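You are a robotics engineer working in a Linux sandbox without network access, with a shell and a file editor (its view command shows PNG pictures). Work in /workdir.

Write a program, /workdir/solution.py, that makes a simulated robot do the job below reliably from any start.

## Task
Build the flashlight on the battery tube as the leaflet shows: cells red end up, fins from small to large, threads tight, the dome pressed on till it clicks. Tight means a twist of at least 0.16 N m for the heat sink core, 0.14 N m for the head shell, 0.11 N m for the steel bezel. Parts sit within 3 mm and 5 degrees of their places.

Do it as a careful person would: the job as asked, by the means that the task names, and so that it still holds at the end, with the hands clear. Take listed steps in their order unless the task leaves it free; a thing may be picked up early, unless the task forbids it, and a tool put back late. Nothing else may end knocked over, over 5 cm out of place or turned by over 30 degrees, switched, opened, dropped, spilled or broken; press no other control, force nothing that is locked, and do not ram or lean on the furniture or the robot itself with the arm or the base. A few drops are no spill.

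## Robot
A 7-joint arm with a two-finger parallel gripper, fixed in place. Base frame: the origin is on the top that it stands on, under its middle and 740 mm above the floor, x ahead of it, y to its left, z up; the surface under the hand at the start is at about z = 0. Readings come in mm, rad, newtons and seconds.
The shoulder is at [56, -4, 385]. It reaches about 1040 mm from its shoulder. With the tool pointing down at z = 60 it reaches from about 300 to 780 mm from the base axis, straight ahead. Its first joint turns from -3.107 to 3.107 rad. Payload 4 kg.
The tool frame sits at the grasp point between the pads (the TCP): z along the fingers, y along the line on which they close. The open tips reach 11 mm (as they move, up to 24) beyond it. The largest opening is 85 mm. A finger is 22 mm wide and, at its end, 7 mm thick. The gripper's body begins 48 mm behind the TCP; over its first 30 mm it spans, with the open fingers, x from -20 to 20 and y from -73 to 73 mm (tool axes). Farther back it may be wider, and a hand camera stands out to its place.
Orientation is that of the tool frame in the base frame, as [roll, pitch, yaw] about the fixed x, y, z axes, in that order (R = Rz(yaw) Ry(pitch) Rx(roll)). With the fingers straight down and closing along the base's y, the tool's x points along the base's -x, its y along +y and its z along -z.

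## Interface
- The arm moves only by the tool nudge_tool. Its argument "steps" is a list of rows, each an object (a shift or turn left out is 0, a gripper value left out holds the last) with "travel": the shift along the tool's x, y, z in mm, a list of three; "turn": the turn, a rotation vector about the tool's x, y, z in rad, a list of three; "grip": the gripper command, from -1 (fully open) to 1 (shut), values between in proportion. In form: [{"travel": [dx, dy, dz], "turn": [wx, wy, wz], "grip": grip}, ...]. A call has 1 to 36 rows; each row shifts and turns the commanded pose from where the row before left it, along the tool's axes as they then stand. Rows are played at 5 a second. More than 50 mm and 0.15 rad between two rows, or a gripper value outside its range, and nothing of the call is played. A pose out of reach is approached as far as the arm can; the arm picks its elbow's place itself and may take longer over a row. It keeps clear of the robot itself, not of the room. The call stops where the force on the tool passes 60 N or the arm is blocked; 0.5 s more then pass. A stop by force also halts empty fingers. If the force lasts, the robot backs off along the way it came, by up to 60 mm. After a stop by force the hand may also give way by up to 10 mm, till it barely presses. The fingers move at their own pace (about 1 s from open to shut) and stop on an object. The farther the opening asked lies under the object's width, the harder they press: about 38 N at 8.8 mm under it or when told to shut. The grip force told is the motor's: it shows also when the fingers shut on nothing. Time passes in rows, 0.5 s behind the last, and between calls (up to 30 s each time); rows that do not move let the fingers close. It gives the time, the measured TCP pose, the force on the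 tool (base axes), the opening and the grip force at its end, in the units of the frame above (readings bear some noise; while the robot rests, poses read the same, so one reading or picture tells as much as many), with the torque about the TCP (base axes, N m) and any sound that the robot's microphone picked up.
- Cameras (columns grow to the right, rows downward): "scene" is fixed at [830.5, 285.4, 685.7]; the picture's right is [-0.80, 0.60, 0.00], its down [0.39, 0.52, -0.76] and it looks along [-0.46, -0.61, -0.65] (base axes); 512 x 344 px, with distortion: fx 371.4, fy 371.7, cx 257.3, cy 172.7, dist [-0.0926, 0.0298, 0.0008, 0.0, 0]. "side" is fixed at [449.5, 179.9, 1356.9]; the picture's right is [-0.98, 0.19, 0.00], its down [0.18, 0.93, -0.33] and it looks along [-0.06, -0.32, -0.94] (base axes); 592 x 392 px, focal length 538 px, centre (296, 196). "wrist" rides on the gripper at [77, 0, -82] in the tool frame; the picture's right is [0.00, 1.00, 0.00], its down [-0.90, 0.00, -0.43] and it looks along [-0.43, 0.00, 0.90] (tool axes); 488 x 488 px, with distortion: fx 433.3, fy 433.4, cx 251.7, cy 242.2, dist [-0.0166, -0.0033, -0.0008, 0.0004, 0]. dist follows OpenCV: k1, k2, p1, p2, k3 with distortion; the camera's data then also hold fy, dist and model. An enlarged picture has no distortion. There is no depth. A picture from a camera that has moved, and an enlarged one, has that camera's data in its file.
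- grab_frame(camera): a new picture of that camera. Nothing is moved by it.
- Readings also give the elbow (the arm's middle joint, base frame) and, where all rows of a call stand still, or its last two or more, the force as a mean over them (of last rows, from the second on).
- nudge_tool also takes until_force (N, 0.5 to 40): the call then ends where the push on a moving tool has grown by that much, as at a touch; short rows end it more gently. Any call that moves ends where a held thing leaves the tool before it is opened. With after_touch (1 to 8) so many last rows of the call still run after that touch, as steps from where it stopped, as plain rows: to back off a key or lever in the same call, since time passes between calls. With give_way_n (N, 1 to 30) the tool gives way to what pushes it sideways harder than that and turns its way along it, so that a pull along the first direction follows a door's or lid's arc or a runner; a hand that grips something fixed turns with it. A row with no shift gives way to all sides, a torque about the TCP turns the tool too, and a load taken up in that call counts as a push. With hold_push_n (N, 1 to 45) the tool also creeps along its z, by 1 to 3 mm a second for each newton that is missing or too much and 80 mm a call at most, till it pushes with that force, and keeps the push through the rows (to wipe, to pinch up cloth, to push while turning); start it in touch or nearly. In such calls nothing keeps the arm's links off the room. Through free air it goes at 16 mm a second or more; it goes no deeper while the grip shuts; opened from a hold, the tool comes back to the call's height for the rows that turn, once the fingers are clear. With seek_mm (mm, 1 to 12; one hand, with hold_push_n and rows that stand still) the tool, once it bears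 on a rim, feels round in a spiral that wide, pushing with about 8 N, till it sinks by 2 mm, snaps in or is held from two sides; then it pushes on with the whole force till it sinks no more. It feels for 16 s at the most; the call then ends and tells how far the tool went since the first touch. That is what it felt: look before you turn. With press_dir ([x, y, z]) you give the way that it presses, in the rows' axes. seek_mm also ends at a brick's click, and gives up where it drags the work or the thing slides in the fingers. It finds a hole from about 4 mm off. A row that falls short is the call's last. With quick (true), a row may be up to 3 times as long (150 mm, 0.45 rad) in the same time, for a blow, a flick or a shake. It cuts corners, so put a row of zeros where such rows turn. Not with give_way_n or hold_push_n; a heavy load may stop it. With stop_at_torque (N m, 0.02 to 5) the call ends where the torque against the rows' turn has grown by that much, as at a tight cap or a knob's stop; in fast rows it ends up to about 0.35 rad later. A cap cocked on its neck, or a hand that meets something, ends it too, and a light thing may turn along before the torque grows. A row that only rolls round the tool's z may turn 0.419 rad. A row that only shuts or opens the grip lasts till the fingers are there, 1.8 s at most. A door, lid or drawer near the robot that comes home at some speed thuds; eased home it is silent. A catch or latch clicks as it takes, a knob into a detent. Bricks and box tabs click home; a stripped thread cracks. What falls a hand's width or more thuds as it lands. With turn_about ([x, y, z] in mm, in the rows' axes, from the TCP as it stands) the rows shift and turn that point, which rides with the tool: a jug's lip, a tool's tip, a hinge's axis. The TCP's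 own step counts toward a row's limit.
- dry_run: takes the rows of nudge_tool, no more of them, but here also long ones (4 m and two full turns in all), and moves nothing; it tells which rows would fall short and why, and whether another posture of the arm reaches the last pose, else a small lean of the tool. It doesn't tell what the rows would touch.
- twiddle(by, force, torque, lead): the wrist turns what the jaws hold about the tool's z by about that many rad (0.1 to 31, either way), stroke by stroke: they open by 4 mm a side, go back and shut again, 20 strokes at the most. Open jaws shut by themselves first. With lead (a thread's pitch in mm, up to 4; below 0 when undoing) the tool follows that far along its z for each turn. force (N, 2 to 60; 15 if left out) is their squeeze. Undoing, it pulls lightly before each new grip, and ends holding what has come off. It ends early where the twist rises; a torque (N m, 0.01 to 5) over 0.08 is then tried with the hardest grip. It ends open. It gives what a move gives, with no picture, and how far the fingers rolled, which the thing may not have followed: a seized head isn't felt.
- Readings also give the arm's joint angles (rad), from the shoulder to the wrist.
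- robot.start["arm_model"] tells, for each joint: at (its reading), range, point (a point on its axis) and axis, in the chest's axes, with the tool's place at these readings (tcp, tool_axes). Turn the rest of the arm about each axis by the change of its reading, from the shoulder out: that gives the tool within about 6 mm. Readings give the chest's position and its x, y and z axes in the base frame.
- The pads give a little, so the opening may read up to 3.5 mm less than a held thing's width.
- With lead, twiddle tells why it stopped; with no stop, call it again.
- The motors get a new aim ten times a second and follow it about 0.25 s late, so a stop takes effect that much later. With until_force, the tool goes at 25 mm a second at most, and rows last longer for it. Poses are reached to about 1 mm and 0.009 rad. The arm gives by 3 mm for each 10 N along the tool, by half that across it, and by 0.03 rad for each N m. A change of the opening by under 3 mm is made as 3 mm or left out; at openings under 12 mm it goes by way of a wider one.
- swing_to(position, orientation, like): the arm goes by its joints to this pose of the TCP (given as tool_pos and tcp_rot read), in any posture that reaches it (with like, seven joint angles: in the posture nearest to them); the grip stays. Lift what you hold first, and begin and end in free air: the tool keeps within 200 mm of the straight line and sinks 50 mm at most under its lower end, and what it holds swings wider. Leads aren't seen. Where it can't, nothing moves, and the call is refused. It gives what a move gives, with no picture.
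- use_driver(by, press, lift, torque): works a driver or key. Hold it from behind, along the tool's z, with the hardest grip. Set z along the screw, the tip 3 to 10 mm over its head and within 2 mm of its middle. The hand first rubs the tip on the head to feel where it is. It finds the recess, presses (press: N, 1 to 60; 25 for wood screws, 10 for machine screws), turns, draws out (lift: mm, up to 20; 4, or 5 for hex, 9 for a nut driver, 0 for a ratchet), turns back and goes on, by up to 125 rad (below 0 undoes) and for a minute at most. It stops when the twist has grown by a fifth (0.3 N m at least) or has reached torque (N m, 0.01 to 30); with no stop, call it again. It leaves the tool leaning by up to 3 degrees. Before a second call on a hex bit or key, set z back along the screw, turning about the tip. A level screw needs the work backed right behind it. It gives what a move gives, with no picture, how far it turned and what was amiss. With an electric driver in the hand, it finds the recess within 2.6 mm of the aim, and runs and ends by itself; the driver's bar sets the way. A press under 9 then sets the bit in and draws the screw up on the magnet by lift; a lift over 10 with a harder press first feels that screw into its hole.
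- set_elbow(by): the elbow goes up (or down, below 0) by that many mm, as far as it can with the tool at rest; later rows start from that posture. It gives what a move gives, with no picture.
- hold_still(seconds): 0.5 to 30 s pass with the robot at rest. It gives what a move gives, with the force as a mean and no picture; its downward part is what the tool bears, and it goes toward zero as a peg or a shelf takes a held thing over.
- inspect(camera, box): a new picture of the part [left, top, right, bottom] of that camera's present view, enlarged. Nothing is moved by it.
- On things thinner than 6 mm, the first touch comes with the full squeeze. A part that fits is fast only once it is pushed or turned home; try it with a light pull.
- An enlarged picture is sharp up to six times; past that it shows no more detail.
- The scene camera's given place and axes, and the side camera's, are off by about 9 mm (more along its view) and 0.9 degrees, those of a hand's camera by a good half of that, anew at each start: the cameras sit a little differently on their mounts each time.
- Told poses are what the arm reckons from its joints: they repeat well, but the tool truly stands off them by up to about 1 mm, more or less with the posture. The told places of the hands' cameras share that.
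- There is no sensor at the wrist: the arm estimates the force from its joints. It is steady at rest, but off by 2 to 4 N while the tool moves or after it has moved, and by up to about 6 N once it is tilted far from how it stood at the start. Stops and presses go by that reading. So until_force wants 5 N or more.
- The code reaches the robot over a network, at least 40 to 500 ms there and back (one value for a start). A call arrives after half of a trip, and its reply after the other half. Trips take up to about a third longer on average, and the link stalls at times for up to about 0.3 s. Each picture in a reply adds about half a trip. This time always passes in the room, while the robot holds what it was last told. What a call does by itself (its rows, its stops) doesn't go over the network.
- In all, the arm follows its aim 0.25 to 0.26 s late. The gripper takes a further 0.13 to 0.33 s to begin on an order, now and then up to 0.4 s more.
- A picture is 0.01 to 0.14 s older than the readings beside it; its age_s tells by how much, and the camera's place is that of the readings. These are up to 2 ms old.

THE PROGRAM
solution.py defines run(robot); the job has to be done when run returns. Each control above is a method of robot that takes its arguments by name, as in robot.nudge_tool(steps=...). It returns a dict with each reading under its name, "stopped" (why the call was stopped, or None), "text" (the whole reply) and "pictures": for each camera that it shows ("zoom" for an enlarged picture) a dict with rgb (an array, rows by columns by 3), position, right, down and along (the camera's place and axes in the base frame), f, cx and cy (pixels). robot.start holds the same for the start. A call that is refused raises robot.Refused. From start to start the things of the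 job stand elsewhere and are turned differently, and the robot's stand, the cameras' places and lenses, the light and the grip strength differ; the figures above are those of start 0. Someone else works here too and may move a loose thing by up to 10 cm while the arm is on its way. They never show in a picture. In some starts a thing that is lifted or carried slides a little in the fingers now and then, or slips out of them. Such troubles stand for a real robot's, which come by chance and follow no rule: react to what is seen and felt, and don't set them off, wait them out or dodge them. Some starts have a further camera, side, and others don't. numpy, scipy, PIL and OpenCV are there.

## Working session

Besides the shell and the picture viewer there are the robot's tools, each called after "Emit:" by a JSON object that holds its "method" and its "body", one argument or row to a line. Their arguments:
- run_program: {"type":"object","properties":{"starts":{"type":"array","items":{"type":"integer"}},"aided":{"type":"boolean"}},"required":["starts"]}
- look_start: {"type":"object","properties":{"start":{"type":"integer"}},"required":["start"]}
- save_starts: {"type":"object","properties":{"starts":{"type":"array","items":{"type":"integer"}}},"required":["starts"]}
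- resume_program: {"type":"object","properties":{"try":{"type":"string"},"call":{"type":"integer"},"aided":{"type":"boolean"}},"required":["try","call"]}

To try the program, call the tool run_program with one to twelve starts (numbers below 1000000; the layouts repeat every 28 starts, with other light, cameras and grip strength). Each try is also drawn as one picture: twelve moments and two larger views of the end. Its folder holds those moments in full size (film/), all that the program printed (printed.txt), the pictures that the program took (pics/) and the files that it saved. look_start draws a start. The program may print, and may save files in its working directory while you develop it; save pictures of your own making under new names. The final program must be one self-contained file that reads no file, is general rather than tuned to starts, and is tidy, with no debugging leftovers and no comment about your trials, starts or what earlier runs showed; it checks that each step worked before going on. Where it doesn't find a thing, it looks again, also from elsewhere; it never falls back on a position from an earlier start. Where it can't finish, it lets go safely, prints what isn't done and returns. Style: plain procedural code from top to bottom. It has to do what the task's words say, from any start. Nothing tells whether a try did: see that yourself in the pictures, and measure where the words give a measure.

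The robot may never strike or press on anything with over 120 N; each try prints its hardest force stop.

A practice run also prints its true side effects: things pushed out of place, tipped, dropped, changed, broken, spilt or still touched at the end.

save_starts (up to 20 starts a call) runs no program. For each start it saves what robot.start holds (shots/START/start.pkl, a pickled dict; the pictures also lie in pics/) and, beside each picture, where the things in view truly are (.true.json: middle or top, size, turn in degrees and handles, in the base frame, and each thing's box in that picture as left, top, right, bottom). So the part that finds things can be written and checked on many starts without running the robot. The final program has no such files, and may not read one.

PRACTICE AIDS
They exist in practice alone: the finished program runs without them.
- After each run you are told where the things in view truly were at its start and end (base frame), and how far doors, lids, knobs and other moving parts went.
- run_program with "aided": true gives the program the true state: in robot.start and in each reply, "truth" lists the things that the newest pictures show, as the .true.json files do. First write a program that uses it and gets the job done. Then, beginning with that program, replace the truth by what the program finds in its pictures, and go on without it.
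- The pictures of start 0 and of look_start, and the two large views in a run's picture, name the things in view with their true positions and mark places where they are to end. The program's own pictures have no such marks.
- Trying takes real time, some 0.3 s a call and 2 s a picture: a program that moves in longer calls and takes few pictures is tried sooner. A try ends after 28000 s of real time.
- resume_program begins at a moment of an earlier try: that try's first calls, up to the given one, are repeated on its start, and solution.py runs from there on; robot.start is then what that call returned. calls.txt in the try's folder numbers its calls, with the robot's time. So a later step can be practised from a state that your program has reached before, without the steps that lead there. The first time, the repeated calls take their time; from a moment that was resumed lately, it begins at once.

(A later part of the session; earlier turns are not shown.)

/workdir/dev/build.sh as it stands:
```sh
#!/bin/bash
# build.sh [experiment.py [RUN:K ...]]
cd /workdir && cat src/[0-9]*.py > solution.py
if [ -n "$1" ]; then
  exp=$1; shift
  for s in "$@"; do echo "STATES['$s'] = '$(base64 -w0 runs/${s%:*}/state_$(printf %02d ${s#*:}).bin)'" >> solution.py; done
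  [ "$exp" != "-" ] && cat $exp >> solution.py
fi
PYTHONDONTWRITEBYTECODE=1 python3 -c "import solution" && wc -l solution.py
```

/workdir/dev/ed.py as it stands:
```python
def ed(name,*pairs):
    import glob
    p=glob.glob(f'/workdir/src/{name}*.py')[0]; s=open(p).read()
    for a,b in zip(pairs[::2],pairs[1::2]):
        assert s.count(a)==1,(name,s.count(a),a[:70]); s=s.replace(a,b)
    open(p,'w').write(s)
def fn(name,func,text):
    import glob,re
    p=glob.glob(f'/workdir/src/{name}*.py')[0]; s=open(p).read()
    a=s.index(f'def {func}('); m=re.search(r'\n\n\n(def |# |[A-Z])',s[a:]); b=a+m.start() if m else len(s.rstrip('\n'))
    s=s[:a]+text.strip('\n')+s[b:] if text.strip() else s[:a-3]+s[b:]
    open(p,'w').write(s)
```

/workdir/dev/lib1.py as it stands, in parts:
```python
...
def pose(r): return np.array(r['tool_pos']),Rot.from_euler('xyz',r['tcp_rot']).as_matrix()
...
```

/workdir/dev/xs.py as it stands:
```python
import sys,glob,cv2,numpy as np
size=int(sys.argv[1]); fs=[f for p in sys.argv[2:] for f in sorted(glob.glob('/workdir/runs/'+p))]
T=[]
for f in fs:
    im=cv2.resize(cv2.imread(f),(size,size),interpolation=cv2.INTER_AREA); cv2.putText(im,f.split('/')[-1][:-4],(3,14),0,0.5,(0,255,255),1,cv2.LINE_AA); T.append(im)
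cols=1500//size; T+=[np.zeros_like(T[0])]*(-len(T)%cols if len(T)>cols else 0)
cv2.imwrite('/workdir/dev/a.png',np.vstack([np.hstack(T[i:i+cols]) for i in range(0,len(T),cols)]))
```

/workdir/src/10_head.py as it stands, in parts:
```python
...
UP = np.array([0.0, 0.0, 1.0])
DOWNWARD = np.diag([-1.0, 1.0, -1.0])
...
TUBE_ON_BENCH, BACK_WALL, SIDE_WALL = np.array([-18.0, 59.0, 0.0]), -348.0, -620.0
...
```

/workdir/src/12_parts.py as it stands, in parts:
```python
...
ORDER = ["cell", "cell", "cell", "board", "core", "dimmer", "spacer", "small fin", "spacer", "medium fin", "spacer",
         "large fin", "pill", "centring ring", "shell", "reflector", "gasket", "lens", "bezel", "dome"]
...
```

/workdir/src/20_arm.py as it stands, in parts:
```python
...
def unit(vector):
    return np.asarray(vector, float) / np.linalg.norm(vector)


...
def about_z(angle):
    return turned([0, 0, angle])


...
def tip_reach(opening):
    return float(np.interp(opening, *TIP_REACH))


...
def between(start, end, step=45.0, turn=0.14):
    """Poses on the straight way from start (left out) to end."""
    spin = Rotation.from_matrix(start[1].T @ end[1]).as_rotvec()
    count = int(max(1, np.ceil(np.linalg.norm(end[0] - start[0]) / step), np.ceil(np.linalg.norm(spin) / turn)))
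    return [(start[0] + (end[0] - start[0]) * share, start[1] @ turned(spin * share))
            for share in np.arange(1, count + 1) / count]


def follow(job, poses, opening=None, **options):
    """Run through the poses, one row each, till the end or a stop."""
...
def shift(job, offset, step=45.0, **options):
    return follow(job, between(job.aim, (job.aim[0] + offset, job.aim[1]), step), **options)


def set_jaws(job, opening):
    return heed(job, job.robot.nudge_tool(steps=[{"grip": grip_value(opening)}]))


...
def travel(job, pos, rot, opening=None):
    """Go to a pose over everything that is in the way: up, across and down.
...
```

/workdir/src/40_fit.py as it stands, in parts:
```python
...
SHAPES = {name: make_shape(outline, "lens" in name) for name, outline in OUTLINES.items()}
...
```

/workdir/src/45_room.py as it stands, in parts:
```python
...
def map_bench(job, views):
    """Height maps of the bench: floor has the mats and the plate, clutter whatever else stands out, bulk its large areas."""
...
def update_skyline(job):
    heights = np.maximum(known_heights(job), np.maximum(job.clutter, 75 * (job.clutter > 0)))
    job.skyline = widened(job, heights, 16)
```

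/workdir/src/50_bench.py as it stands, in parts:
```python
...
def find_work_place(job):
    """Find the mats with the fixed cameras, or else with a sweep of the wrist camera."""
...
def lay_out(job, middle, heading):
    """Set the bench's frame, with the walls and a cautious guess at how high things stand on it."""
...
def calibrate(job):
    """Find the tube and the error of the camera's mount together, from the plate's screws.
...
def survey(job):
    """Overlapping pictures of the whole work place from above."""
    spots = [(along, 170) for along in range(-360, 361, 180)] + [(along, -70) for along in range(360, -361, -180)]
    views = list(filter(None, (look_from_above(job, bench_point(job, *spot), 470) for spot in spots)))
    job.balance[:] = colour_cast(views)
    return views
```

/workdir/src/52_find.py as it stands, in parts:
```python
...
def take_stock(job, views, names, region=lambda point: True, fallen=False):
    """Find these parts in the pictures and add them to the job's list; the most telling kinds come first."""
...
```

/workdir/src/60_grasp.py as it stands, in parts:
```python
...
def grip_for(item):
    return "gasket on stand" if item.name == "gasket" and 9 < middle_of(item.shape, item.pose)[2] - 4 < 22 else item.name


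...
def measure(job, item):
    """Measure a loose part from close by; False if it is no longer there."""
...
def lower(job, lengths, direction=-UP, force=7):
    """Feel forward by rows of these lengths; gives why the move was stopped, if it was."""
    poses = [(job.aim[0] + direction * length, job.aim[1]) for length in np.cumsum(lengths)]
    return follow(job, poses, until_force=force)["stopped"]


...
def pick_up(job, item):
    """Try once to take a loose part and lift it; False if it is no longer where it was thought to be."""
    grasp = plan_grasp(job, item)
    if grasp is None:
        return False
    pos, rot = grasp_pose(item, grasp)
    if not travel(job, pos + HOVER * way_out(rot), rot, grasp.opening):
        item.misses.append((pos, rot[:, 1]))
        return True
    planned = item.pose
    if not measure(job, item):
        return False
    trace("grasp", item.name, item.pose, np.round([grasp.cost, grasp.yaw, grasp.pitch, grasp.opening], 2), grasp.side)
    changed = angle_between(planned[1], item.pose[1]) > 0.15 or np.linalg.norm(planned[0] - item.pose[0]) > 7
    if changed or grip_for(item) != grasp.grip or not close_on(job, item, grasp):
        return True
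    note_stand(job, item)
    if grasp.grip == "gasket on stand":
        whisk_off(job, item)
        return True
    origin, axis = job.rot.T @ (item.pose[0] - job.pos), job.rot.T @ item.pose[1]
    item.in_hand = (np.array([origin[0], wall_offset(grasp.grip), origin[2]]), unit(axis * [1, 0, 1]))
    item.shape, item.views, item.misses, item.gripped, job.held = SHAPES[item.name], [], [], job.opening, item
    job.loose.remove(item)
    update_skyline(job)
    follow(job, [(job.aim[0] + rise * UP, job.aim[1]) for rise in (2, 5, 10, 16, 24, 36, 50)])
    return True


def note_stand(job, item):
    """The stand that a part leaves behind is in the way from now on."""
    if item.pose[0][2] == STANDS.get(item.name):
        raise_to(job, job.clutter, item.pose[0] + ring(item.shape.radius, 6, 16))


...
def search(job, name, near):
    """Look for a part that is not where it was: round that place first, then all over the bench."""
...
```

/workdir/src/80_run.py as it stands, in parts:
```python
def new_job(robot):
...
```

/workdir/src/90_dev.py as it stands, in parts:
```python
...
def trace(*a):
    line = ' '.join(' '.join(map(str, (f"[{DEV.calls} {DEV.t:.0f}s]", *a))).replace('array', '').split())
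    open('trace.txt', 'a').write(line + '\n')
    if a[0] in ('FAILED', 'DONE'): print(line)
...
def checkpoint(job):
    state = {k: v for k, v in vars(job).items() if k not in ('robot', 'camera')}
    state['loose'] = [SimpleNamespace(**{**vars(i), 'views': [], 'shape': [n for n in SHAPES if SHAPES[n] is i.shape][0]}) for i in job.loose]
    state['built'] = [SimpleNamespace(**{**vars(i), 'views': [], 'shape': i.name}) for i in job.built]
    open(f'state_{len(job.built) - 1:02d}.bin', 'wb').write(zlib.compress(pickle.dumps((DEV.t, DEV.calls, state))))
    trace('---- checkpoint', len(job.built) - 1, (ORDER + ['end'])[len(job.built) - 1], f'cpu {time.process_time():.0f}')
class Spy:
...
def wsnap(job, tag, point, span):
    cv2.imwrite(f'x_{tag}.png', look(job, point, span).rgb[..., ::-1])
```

View /workdir/dev/a.png

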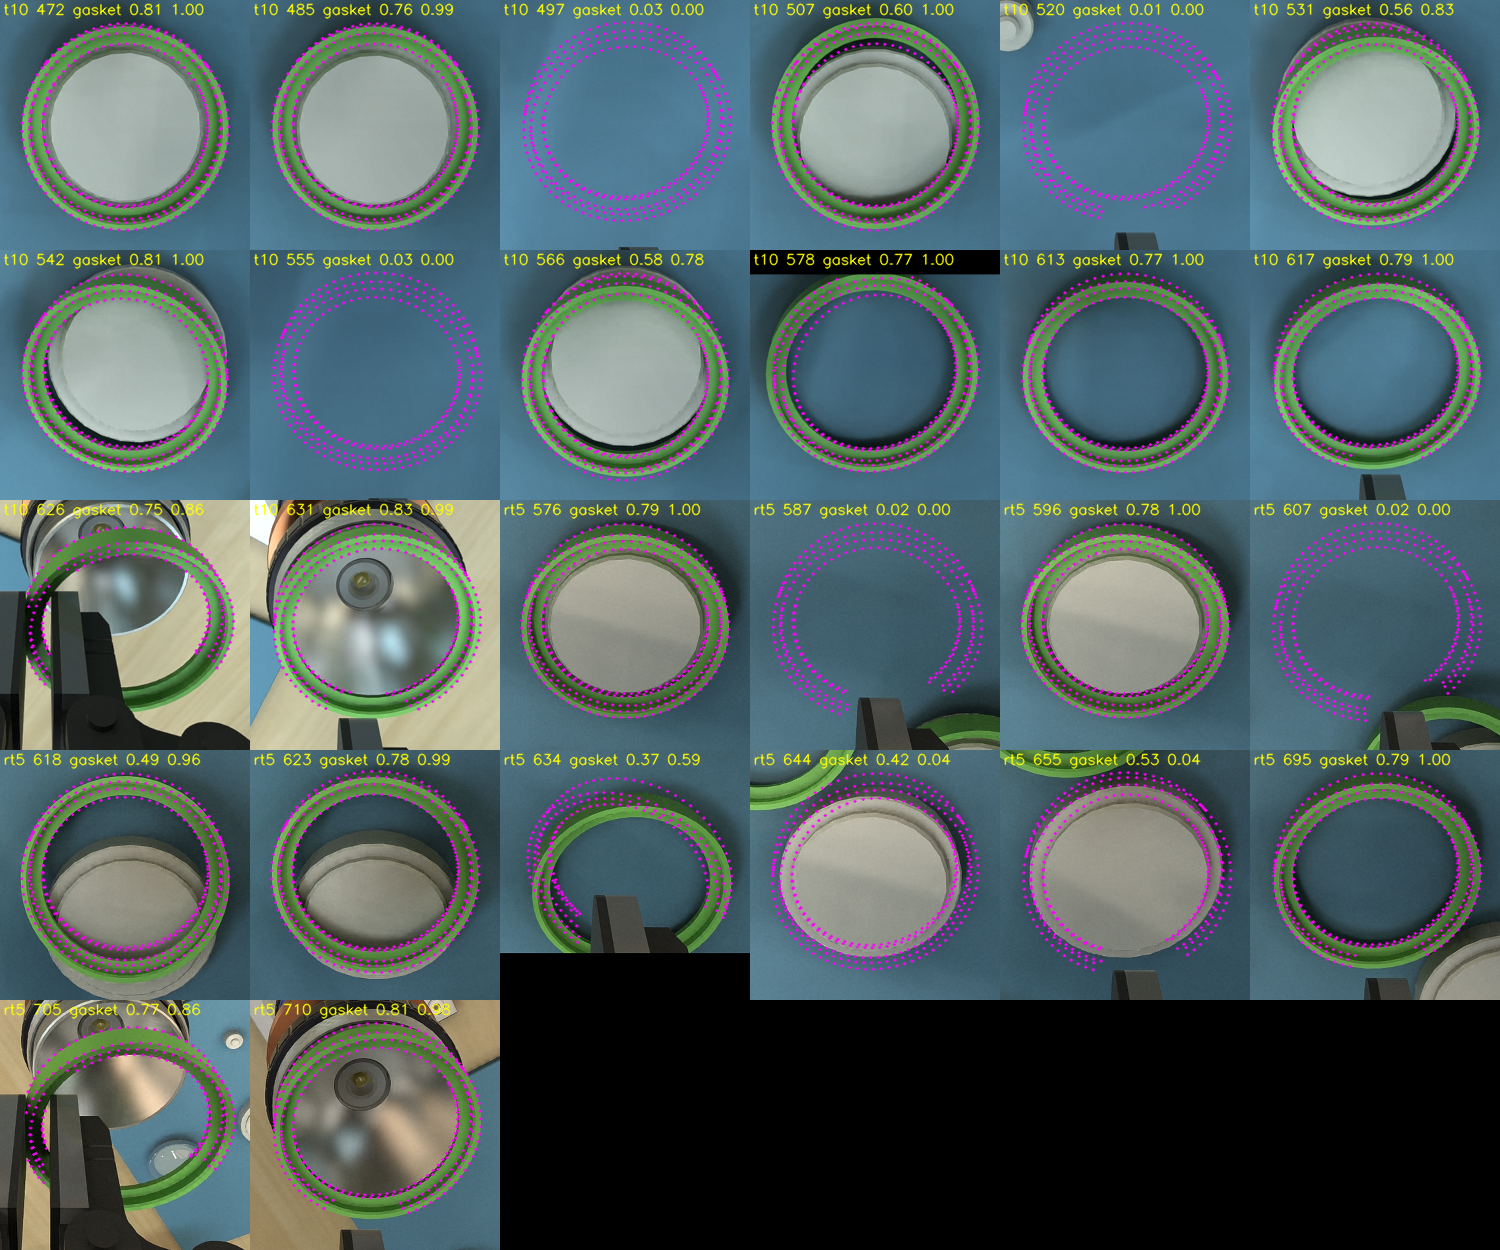

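```bash
cd /workdir && ls -d runs/019* runs/02[0-5]*; for r in runs/024* runs/025*; do echo == $r; grep -v "calibrate\|posture" $r/trace.txt | cut -c1-150 | tail -40; done; dev/py dev/xs.py 250 '025*/x_*.png'
```

```text
runs/019_start14
runs/020_start14
runs/021_start14
runs/022_start14
runs/023_start14
runs/024_start14
runs/025_start0
== runs/024_start14
[3 9s] measure True (([ 184.81, -233. , 11. ]), ([0., 0., 1.]))
[9 20s] touch True [-0.4 -0.03 0.5 ] [-0.4, -1.2, 3.1]
[10 22s] ! nudge_tool stopped in row 1: the held thing left the tool; the commanded pose is now the measured one [] [-0.7, -1.4, 2.4]
[10 22s] closed [-0.4 -0.03 0.5 ] 0.0 29.1 [-0.7, -1.4, 2.4] stopped in row 1: the held thing left the tool; the commanded pose is now the measured on
[12 24s] 1 [-0.1 -0.03 4.5 ] 0.0 29.8 [-0.7, -1.3, 2.3] None
[14 26s] 2 [-0.4 0.27 8.5 ] 0.0 29.7 [-0.4, -1.0, 0.7] None
[16 28s] 3 [-0.3 -0.03 33.4 ] 0.0 29.5 [-0.3, -2.2, 2.8] None
[18 34s] 0.0 29.3
[25 44s] measure True (([ 181.86, -233.56, 11.13]), ([-0.14, -0.05, 0.99]))
[32 57s] touch True [-0.14 -0.29 0.2 ] [1.5, -0.3, 3.4]
[33 58s] closed [-0.24 -0.19 -0.4 ] 0.0 32.5 [1.0, 0.3, 1.6] None
[35 60s] 1 [-0.04 -0.29 2.8 ] 0.0 32.9 [0.8, -0.1, -0.4] None
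[37 62s] 2 [-0.14 -0.29 7.3 ] 0.0 32.5 [0.5, -0.5, -0.6] None
[39 64s] 3 [-0.44 0.21 32.3 ] 0.0 33.0 [0.4, -1.2, 1.0] None
[41 70s] 0.0 33.2
[49 86s] measure True (([ 182.43, -233.39, 11.55]), ([-0.14, -0.04, 0.99]))
[55 99s] touch True [-0.2 0.82 0.87] [-0.4, -2.3, 2.3]
[56 101s] closed [-0.3 1.22 1.67] 0.0 31.6 [-1.8, -1.9, 4.4] None
[58 103s] 1 [0. 0.22 4.67] 0.0 31.6 [-1.6, -1.4, 0.6] None
[60 104s] 2 [0.2 0.42 8.57] 0.0 31.6 [-1.0, -2.1, 0.0] None
[62 106s] 3 [ 0. 0.62 34.17] 0.0 31.8 [-1.3, -2.2, 0.4] None
[64 113s] 0.0 31.7
== runs/025_start0
[53 96s] ---- checkpoint 0 cell cpu 5
[56 104s] measure True (([ 134.96, -332.52, 11. ]), ([0., 0., 1.]))
[60 109s] closed [-0.46 -0.48 -0.22] 52.0 1.8 [0.2, 0.6, 0.8]
[61 111s] moved [-57.66 0.12 6.38] 52.0 3.0 [1.7, 0.2, 11.7] None
[66 115s] measure True (([ 82.11, -339.27, 6. ]), ([0., 0., 1.]))
[70 121s] closed 3 [ 6.79 -0.63 8.48] 52.0 8.6 [11.5, 0.8, 14.0]
[72 122s] 1 [ 1.69 -0.83 8.88] 50.3 2.4 [3.9, -1.2, 6.4] None
[74 123s] 2 [-0.11 0.37 22.08] 49.6 0.1 [0.7, 0.6, 0.4] None
[76 124s] 3 [ 0.19 0.27 37.08] 49.6 0.1 [-0.3, -1.1, -0.4] None
[78 130s] 49.6 0.0
[84 136s] measure True (([ 81.57, -338.76, 6. ]), ([0., 0., 1.]))
[88 142s] closed 9 [10.23 -0.74 8.68] 46.8 13.7 [17.3, 3.8, 27.2]
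[90 144s] 1 [ 7.53 -1.04 9.28] 45.6 9.4 [14.0, 1.3, 17.9] None
[92 145s] 2 [-0.07 -0.04 16.88] 43.2 0.0 [-0.3, -1.7, 0.4] None
[94 146s] 3 [-0.47 0.36 31.58] 43.2 0.0 [0.6, -0.8, -1.0] None
[96 152s] 43.2 0.0
[102 157s] measure True (([ 79.38, -339.47, 6. ]), ([0., 0., 1.]))
[106 163s] closed 52 [ 9.12 -3.43 12.18] 0.0 28.8 [14.6, 1.0, 34.0]
[108 165s] 1 [ 8.62 -3.53 12.18] 0.0 29.0 [14.2, -0.3, 26.0] None
[110 166s] 2 [-0.08 0.17 16.28] 0.0 28.6 [0.7, -1.4, -0.1] None
[112 167s] 3 [ 0.22 0.07 31.48] 0.0 28.6 [0.5, -0.8, -0.7] None
[114 173s] 0.0 28.6
[120 178s] measure False (([ 79.38, -339.47, 6. ]), ([0., 0., 1.]))
[128 191s] measure True (([ 65.42, -342.12, 6. ]), ([0., 0., 1.]))
[133 198s] wall [-0.58 0.59 0.3 ] 7.7 37.3 [1.3, -0.4, -1.3]
[135 199s] 1 [-0.58 0.19 4.1 ] 7.7 37.5 [1.1, -0.4, -0.7] None
[137 201s] 2 [-0.58 -0.31 19.3 ] 7.7 37.8 [-0.3, -2.1, 0.0] None
[139 202s] 3 [-0.58 0.39 34. ] 7.7 38.3 [0.5, -0.5, -0.5] None
[141 208s] 7.7 38.1
```

View /workdir/dev/a.png

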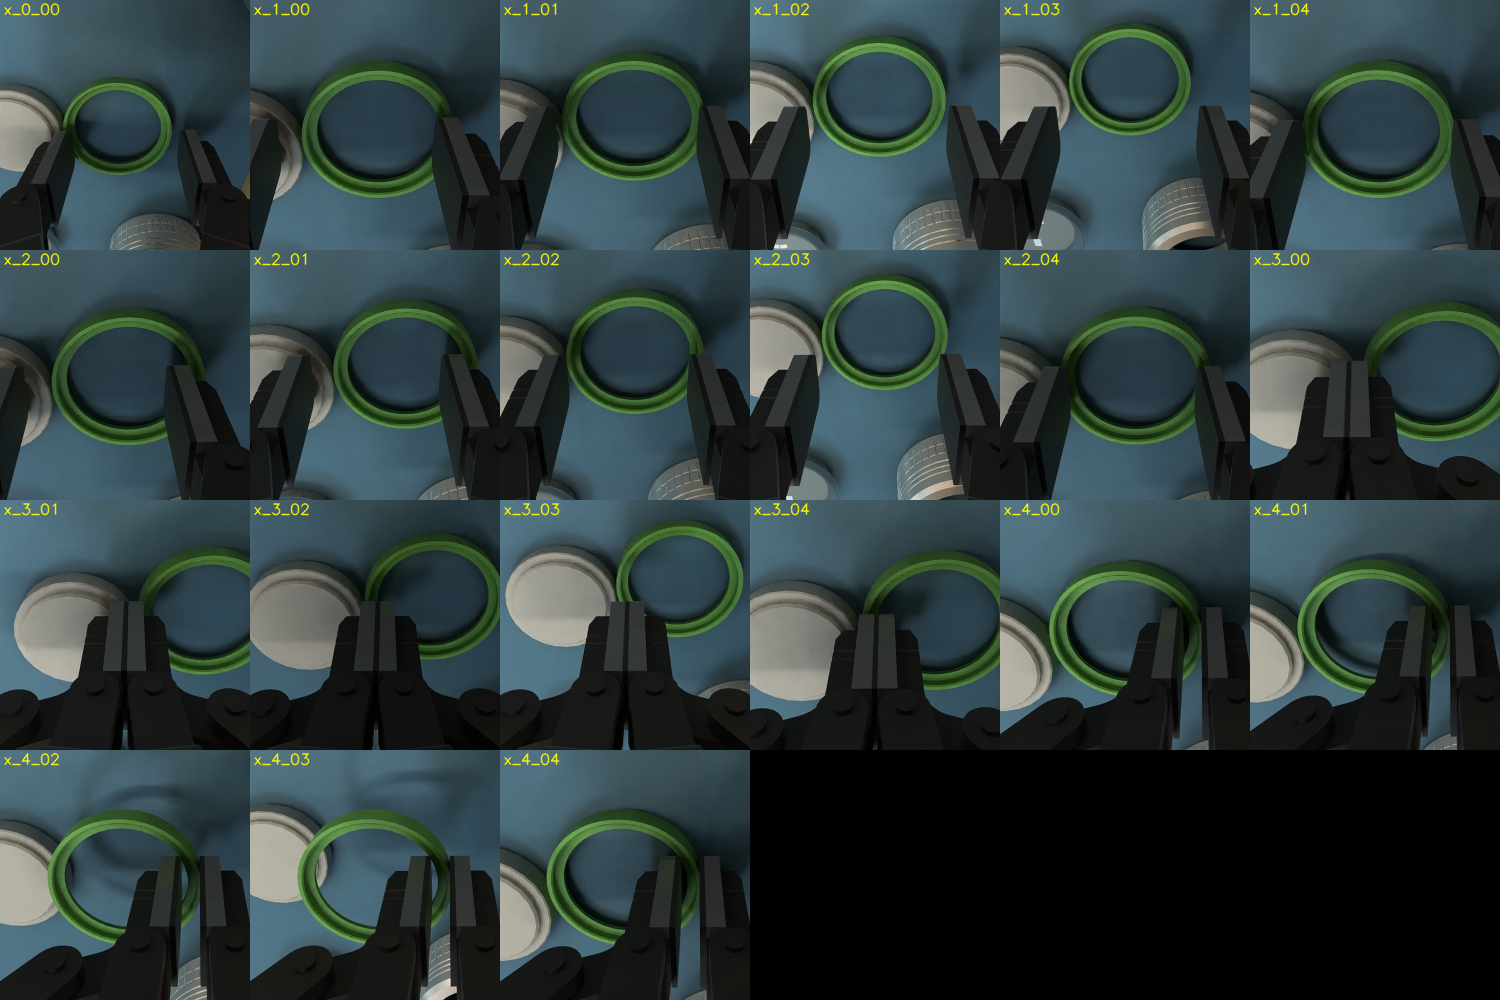

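```bash
cd /workdir && for r in runs/020* runs/021* runs/022* runs/023*; do echo == $r; grep -v "calibrate\|posture\|measure gasket\|  !" $r/trace.txt | cut -c1-130 | tail -26; done; ls runs/02[0-3]*/x_*.png | wc -l; dev/py dev/xs.py 214 '021*/x_*.png' '022*/x_*.png' '023*/x_*.png'
```

```text
== runs/020_start14
[8 17s] 1 [-0.14 0.02 2.18] 52.0 2.3 [0.2, -1.9, 2.9] None
[10 19s] 2 [ 0.06 -0.08 4.38] 52.0 2.5 [-0.1, -1.3, 2.7] None
[12 21s] 3 [-0.04 0.02 6.08] 51.1 0.2 [0.9, -1.3, 2.7] None
[14 22s] 4 [-0.04 0.22 7.98] 51.1 0.1 [0.6, -1.9, 3.3] None
[16 24s] 5 [ 0.06 0.22 18.38] 51.1 0.1 [-0.5, -2.1, 3.0] None
[18 31s] 51.1 0.0
[23 38s] measure True (([ 184.83, -232.77, 11. ]), ([0., 0., 1.]))
[27 44s] closed [0.27 0.97 0.68] 52.0 1.9 [-0.5, -2.0, 2.0]
[28 46s] 1 [0.37 0.97 2.58] 52.0 1.7 [-1.0, -1.8, 2.0] None
[30 48s] 2 [0.27 0.77 4.58] 52.0 2.4 [-1.3, -1.8, 1.7] None
[32 49s] 3 [0.57 0.47 6.88] 51.1 0.1 [-1.4, -1.9, 1.8] None
[34 51s] 4 [0.47 0.77 8.78] 51.1 0.2 [-1.0, -1.7, 1.7] None
[36 53s] 5 [ 0.27 0.77 18.78] 51.1 0.0 [-0.3, -1.9, 1.0] None
[38 59s] 51.1 0.0
[43 66s] measure True (([ 185.52, -232.76, 11. ]), ([0., 0., 1.]))
[47 73s] closed [-0.32 -0.14 0.38] 52.0 4.5 [-1.5, -2.1, 1.7]
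[48 75s] 1 [-0.12 -0.04 2.48] 52.0 3.6 [-1.3, -2.1, 1.6] None
[50 77s] 2 [-0.12 -0.14 4.48] 52.0 6.2 [-1.0, -2.8, 1.3] None
[52 79s] ! nudge_tool stopped in row 3: the held thing left the tool; the commanded pose is now the measured one [] [-0.7, -1.7, 1
[52 79s] 3 [-0.02 -0.14 6.78] 50.0 0.0 [-0.7, -1.7, 1.2] stopped in row 3: the held thing left the tool; the commanded pose is now
[57 83s] measure True (([ 185.54, -233.07, 11. ]), ([0., 0., 1.]))
[61 90s] closed [-0.14 -0.23 -0.02] 52.0 7.1 [1.0, -2.5, 1.1]
[62 92s] 1 [-0.14 -0.13 1.98] 52.0 9.9 [0.9, -2.7, 1.1] None
[64 94s] 2 [0.36 0.17 4.28] 52.0 9.5 [0.9, -2.0, 2.2] None
[66 97s] ! nudge_tool stopped in row 3: the held thing left the tool; the commanded pose is now the measured one [] [0.8, -1.5, 1.
[66 97s] 3 [-1.44 -0.93 7.48] 49.6 0.0 [0.8, -1.5, 1.1] stopped in row 3: the held thing left the tool; the commanded pose is now 
== runs/021_start14
[3 9s] measure True (([ 184.86, -233.05, 11. ]), ([0., 0., 1.]))
[7 21s] touch 16.400000000000002 [0.2, -2.0, 2.4]
[12 36s] touch 6.199999999999999 [-1.2, -2.7, 0.9]
[20 46s] closed [-0.55 0.42 0.6 ] 0.0 31.1 [-0.7, -1.2, 3.3]
[21 48s] ! nudge_tool stopped in row 3: the held thing left the tool; the commanded pose is now the measured one [] [-0.1, -0.9, 1
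[21 48s] 1 [-0.25 0.52 2.5 ] 0.0 32.5 [-0.1, -0.9, 1.3] stopped in row 3: the held thing left the tool; the commanded pose is now 
[31 59s] ! nudge_tool stopped in row 1: the held thing left the tool; the commanded pose is now the measured one [] [-0.1, -0.9, 0
[31 59s] closed [ 0.15 -0.38 0. ] 2.0 0.1 [-0.1, -0.9, 0.4]
[32 60s] 1 [ 0.05 -0.18 3. ] 2.0 0.1 [-0.1, -0.6, -1.2] None
[34 62s] 2 [-0.25 -0.08 5.4 ] 2.0 0.0 [-0.1, -0.8, -1.3] None
[36 64s] 3 [-0.15 -0.08 8.7 ] 2.0 0.1 [0.2, -0.3, -0.8] None
[38 66s] 4 [ 0.15 0.22 28.7 ] 2.0 0.0 [1.6, -1.4, -0.8] None
[40 72s] 2.0 0.1
== runs/022_start14
[3 9s] measure True (([ 184.87, -232.99, 11. ]), ([0., 0., 1.]))
[7 16s] closed [ 0.13 0.19 -0.12] 52.0 2.0 [-0.1, -1.1, 3.1]
[9 17s] 1 [-0.97 0.09 30.48] 51.6 2.0 [0.1, -0.4, 2.1] None
[11 19s] 2 [-0.07 0.19 60.28] 51.1 0.0 [-0.1, -1.3, 1.9] None
[13 25s] 51.1 0.0
[19 34s] measure True (([ 186. , -231.76, 11.72]), ([0.04, 0.05, 1. ]))
[23 40s] closed [-0.5 0.36 0.78] 52.4 7.3 [0.8, -1.2, 4.4]
[25 42s] ! nudge_tool stopped in row 3: the held thing left the tool; the commanded pose is now the measured one [] [-0.7, -0.9, 0
[25 42s] 1 [-0.5 0.56 30.38] 49.6 0.0 [-0.7, -0.9, 0.0] stopped in row 3: the held thing left the tool; the commanded pose is now 
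[30 47s] measure True (([ 184.34, -231.54, 11. ]), ([0., 0., 1.]))
[34 54s] closed [-0.54 -0.16 0.48] 52.0 13.8 [-0.7, -2.4, 2.1]
[36 56s] ! nudge_tool stopped in row 3: the held thing left the tool; the commanded pose is now the measured one [] [-0.2, -2.2, 0
[36 56s] 1 [-0.64 -0.36 30.28] 48.4 1.3 [-0.2, -2.2, 0.0] stopped in row 3: the held thing left the tool; the commanded pose is no
[41 60s] measure True (([ 182.48, -232.25, 11.19]), ([-0.1 , 0.02, 0.99]))
[45 68s] closed [ 0.02 -0.45 0.58] 52.0 24.9 [-0.1, -2.4, -0.3]
[47 70s] ! nudge_tool stopped in row 3: the held thing left the tool; the commanded pose is now the measured one [] [0.1, -1.6, 2.
[47 70s] 1 [-0.08 -0.25 30.08] 45.2 0.0 [0.1, -1.6, 2.1] stopped in row 3: the held thing left the tool; the commanded pose is now
== runs/023_start14
[3 9s] measure True (([ 184.87, -233.01, 11. ]), ([0., 0., 1.]))
[7 16s] closed [0.63 0.01 0.38] 52.0 2.1 [-1.0, -1.2, 3.6]
[8 19s] shut [ 0.63 -0.59 18.18] 0.0 32.6 [-1.1, -1.5, 1.7] None
[10 21s] 1 [ 0.33 -0.29 38.08] 0.0 32.7 [0.0, -1.8, 1.5] None
[12 23s] 2 [ 0.43 -0.59 58.28] 0.0 33.1 [0.5, -0.7, 1.5] None
[14 29s] 0.0 33.2
[21 38s] measure True (([ 181.95, -234.68, 11. ]), ([0., 0., 1.]))
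[25 44s] closed [-0.05 0.08 -0.42] 52.0 1.5 [-0.2, -1.8, 2.3]
[26 47s] shut [ 0.15 -0.02 17.88] 35.6 0.0 [0.3, -0.7, 3.0] None
[28 48s] 1 [-0.05 0.08 37.88] 36.0 0.1 [0.7, 0.2, 1.5] None
[30 50s] 2 [ 0.15 -0.02 57.88] 36.0 0.0 [1.1, -1.6, 0.0] None
[32 56s] 36.0 0.1
[39 65s] measure True (([ 182.25, -235.11, 11. ]), ([0., 0., 1.]))
[43 71s] closed [ 0.95 -0.09 0.28] 52.0 3.1 [-0.8, -1.4, 0.4]
[44 73s] shut [ 0.65 0.11 17.68] 41.6 0.1 [-0.5, -1.9, -0.6] None
[46 75s] 1 [ 0.55 0.11 37.78] 41.6 0.0 [-0.9, -1.0, 1.0] None
[48 77s] 2 [ 0.65 0.01 57.78] 41.6 0.0 [-0.2, -2.7, 1.4] None
[50 83s] 41.6 0.0
48
```

View /workdir/dev/a.png

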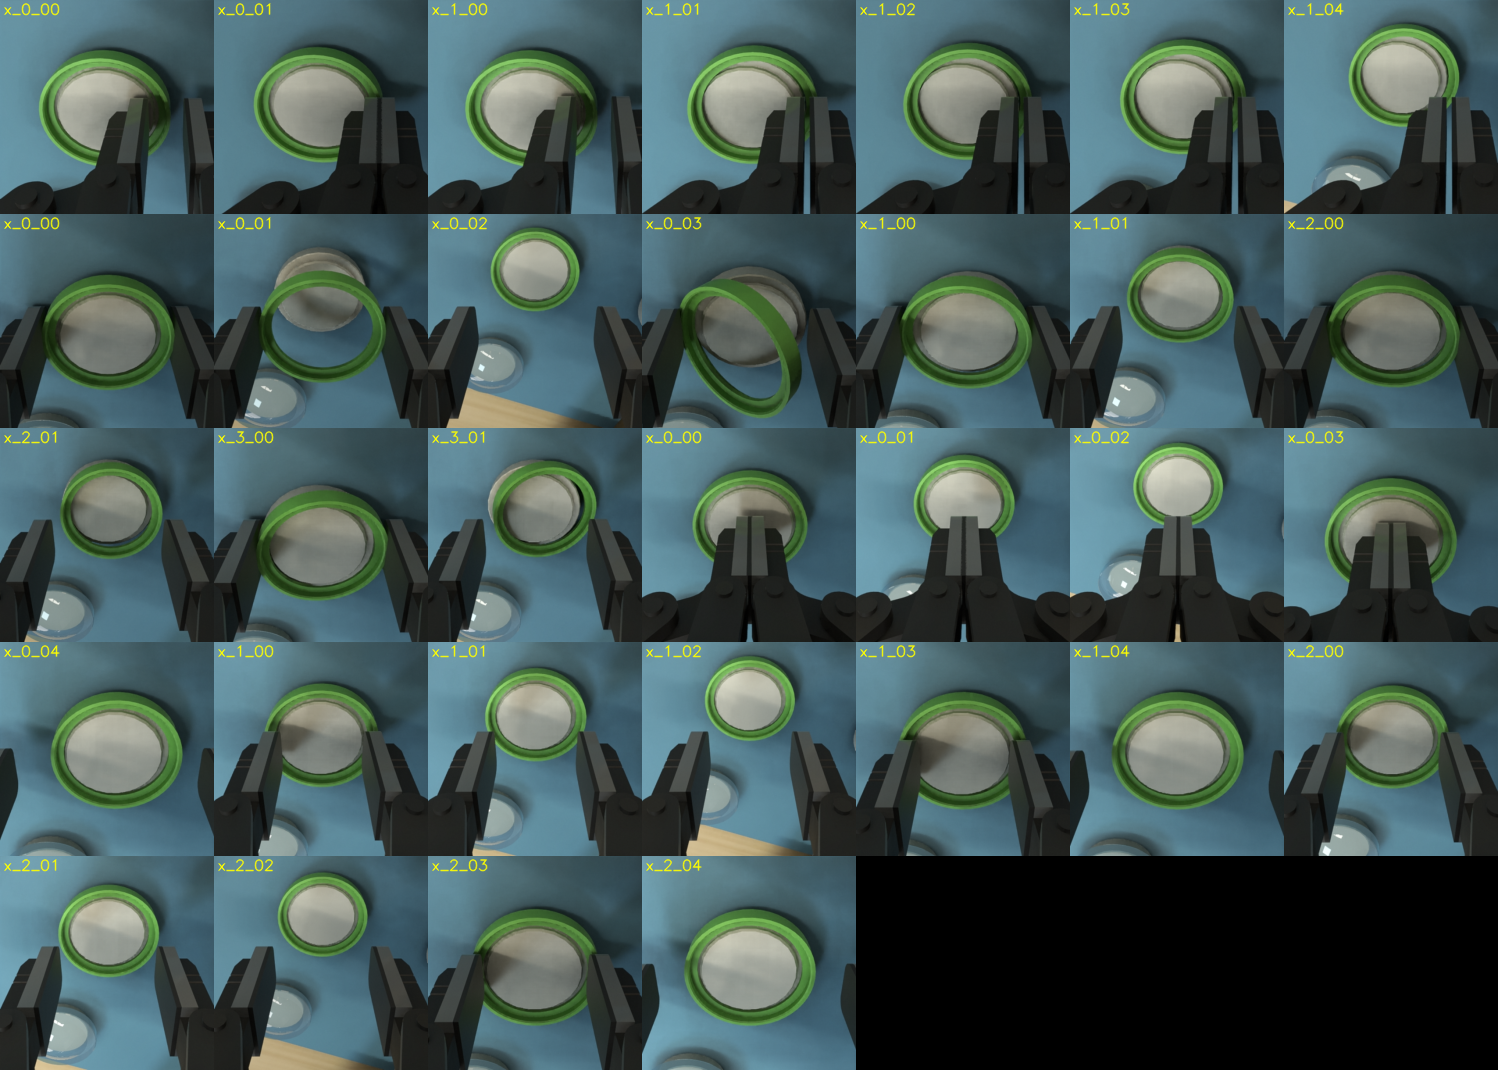

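```bash
cd /workdir && cat > /tmp/e3.py <<'E'
from ed import *
ed('60','''    job.loose.remove(item)
    update_skyline(job)
    follow''','''    strike_off(job, item)
    update_skyline(job)
    follow''','''                job.loose.remove(item)
''','''                strike_off(job, item)
''','''def note_stand(''','''def strike_off(job, item):
    job.loose = [other for other in job.loose if other is not item]


def note_stand(''')
E
dev/py /tmp/e3.py; cat > exp/g2.py <<'E'
def setup(robot):
    job = new_job(Spy(robot))
    shift(job, 90 * UP); find_work_place(job); calibrate(job)
    lay_out(job, job.tube - about_z(job.plate_yaw) @ TUBE_ON_BENCH, job.plate_yaw)
    job.built.append(SimpleNamespace(name="tube", shape=SHAPES["tube"], pose=(job.tube, UP)))
    views = survey(job); map_bench(job, views); take_stock(job, views, ORDER); update_skyline(job); checkpoint(job)
    return job
def gasket(job):
    for k in range(4):
        items = [i for i in job.loose if i.name == 'gasket']
        if items:
            item = items[0]; item.views = []
            travel(job, item.pose[0] + 80 * UP, about_z(np.arctan2(item.pose[0][1], item.pose[0][0]) + 2.88) @ DOWNWARD, 70)
            if measure(job, item): return item
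            strike_off(job, item); near = item.pose[0]
        search(job, 'gasket', near)
def down(job, pos):
    follow(job, between(job.aim, (pos + 20 * UP, job.aim[1])))
    lower(job, [3] * 6); miss = pos - job.pos
    lower(job, [np.linalg.norm(miss) / 3] * 3, unit(miss), 8)
def run(robot):
    job = setup(robot)
    for k in range(6):
        item = gasket(job)
        if grip_for(item) == 'gasket': break
        item.misses = []; pick_up(job, item)
    for k, squeeze in enumerate((2, 4, 7, 12, 22)):
        item = gasket(job)
        trace('at', item.pose)
        pos = item.pose[0] + (1.0 + tip_reach(52 - squeeze)) * UP
        down(job, pos)
        r = set_jaws(job, 52.4 - squeeze); trace('closed', squeeze, job.pos - pos, job.opening, r['grip_force'], r['force'], r['stopped'])
        wsnap(job, f'{k}_0', item.pose[0], 80)
        for step, rise in enumerate((3, 12, 0), 1):
            r = follow(job, [(job.aim[0] + rise * UP, job.aim[1])] * (3 if rise else 15))
            trace(step, job.pos - pos, job.opening, r['grip_force'], r['stopped'])
            wsnap(job, f'{k}_{step}', item.pose[0] + job.pos - pos, 80)
        shift(job, -14 * UP, 5); set_jaws(job, 70); shift(job, 60 * UP)
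E
dev/build.sh exp/g2.py
```

```text
1622 solution.py
```

Emit:
{"method": "run_program", "body": {
  "starts": [1]
}}

```text
start 1: the program ran to its end; ended at 279 s after 191 calls; force stops 0; side effects: none; picture: runs/034_start1/film.png
truly, at the start (base frame, mm): yellow cell middle [455.0, -366.0, 33.0], turned -74.0 degrees; yellow cell middle [364.0, -356.0, 33.0], turned 27.0 degrees; yellow cell middle [149.0, -395.0, 33.0], turned -124.0 degrees; driver board middle [207.0, -57.0, 7.0], turned 68.0 degrees; dimmer ring middle [518.0, -337.0, 11.0], turned -79.0 degrees; spacer ring middle [699.0, -151.0, 17.0], turned -180.0 degrees; small copper fin middle [615.0, -233.0, 18.0], turned -180.0 degrees; spacer ring middle [699.0, -233.0, 17.0], turned -180.0 degrees; medium copper fin middle [615.0, -315.0, 18.0], turned -180.0 degrees; spacer ring middle [699.0, -315.0, 17.0], turned -180.0 degrees; large copper fin middle [615.0, -151.0, 18.0], turned -180.0 degrees; led pill middle [520.0, -10.0, 7.0], turned -42.0 degrees; centring ring middle [269.0, -233.0, 17.0], turned -180.0 degrees; reflector middle [358.0, -35.0, 16.0], turned 38.0 degrees; glow gasket middle [185.0, -233.0, 15.0], turned -180.0 degrees; domed lens middle [185.0, -151.0, 19.0], turned -180.0 degrees
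truly, at the end (base frame, mm): yellow cell middle [455.0, -366.0, 33.0], turned -74.0 degrees; yellow cell middle [364.0, -356.0, 33.0], turned 27.0 degrees; yellow cell middle [149.0, -395.0, 33.0], turned -124.0 degrees; driver board middle [207.0, -57.0, 7.0], turned 68.0 degrees; dimmer ring middle [518.0, -337.0, 11.0], turned -79.0 degrees; spacer ring middle [699.0, -151.0, 17.0], turned -180.0 degrees; small copper fin middle [615.0, -233.0, 18.0], turned -180.0 degrees; spacer ring middle [699.0, -233.0, 17.0], turned -180.0 degrees; medium copper fin middle [615.0, -315.0, 18.0], turned -180.0 degrees; spacer ring middle [699.0, -315.0, 17.0], turned -180.0 degrees; large copper fin middle [615.0, -151.0, 18.0], turned -180.0 degrees; led pill middle [520.0, -10.0, 7.0], turned -42.0 degrees; centring ring middle [269.0, -233.0, 17.0], turned -180.0 degrees; reflector middle [358.0, -35.0, 16.0], turned 38.0 degrees; glow gasket middle [132.0, -279.0, 10.0], turned -179.0 degrees; domed lens middle [185.0, -151.0, 19.0], turned -180.0 degrees
```

```bash
cd /workdir && grep -A80 "checkpoint 0" runs/034_start1/trace.txt | grep -v "measure gasket\|posture" | cut -c1-150; dev/py dev/xs.py 375 '034*/x_*.png'
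```

```text
[82 115s] ---- checkpoint 0 cell cpu 25
[89 149s] grasp gasket (([ 184.96, -233.01, 11. ]), ([0., 0., 1.])) [ 0.4 2.88 -0.12 70.4 ] None
[93 156s] closed 51.9 52.4 [-0.51 -0.62 0.59]
[94 158s] whisked 3.6974602865122437 [ 135.46 -282.51 6. ] [-49.5 -49.5 14. ] 51.5 None
[105 169s] at (([ 134.03, -280.82, 6. ]), ([0., 0., 1.]))
[109 176s] closed 2 [ 0.47 -0.28 -0.3 ] 50.7 1.4 [1.2, 0.6, 0.9] None
[111 177s] 1 [0.37 0.12 3.1 ] 50.7 0.1 None
[113 179s] 2 [ 0.07 0.52 15.1 ] 50.3 0.0 None
[115 183s] 3 [ 0.07 0.42 15.1 ] 50.3 0.1 None
[123 191s] at (([ 134.09, -280.39, 6. ]), ([0., 0., 1.]))
[127 197s] closed 4 [ 0.01 -0.11 0.39] 47.2 1.6 [0.8, 0.3, 2.7] None
[129 199s] 1 [-0.09 -0.21 3.39] 46.8 0.5 None
[131 201s] 2 [ 0.11 0.49 15.19] 46.8 0.0 None
[133 205s] 3 [ 0.11 0.59 15.09] 46.8 0.0 None
[141 213s] at (([ 133.81, -280.54, 6. ]), ([0., 0., 1.]))
[145 220s] closed 7 [ 0.09 -0.36 0.42] 46.4 1.3 [2.1, 0.2, 2.2] None
[147 221s] 1 [ 0.09 -0.16 3.12] 46.8 1.4 None
[149 223s] 2 [-0.01 -0.26 15.82] 46.0 0.1 None
[151 227s] 3 [-0.01 -0.16 15.72] 46.0 0.1 None
[159 235s] at (([ 133.45, -280.77, 6. ]), ([0., 0., 1.]))
[163 241s] closed 12 [-0.15 -0.63 1.04] 38.6 1.1 [1.5, -1.6, 0.6] None
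[165 243s] 1 [-0.25 -0.63 3.44] 41.3 1.9 None
[167 245s] 2 [-0.55 0.17 15.84] 41.3 0.0 None
[169 249s] 3 [-0.55 0.17 15.74] 41.3 0.0 None
[177 258s] at (([ 131.73, -281.5 , 6. ]), ([0., 0., 1.]))
[181 265s] closed 22 [-0.83 -0.1 -0.27] 33.5 1.6 [1.3, 0.3, 1.0] None
[183 268s] 1 [0.47 0.2 5.63] 30.4 0.8 None
[185 270s] 2 [-0.33 -0.1 14.63] 30.0 0.0 None
[187 274s] 3 [-0.33 -0.1 14.53] 30.0 0.0 None
```

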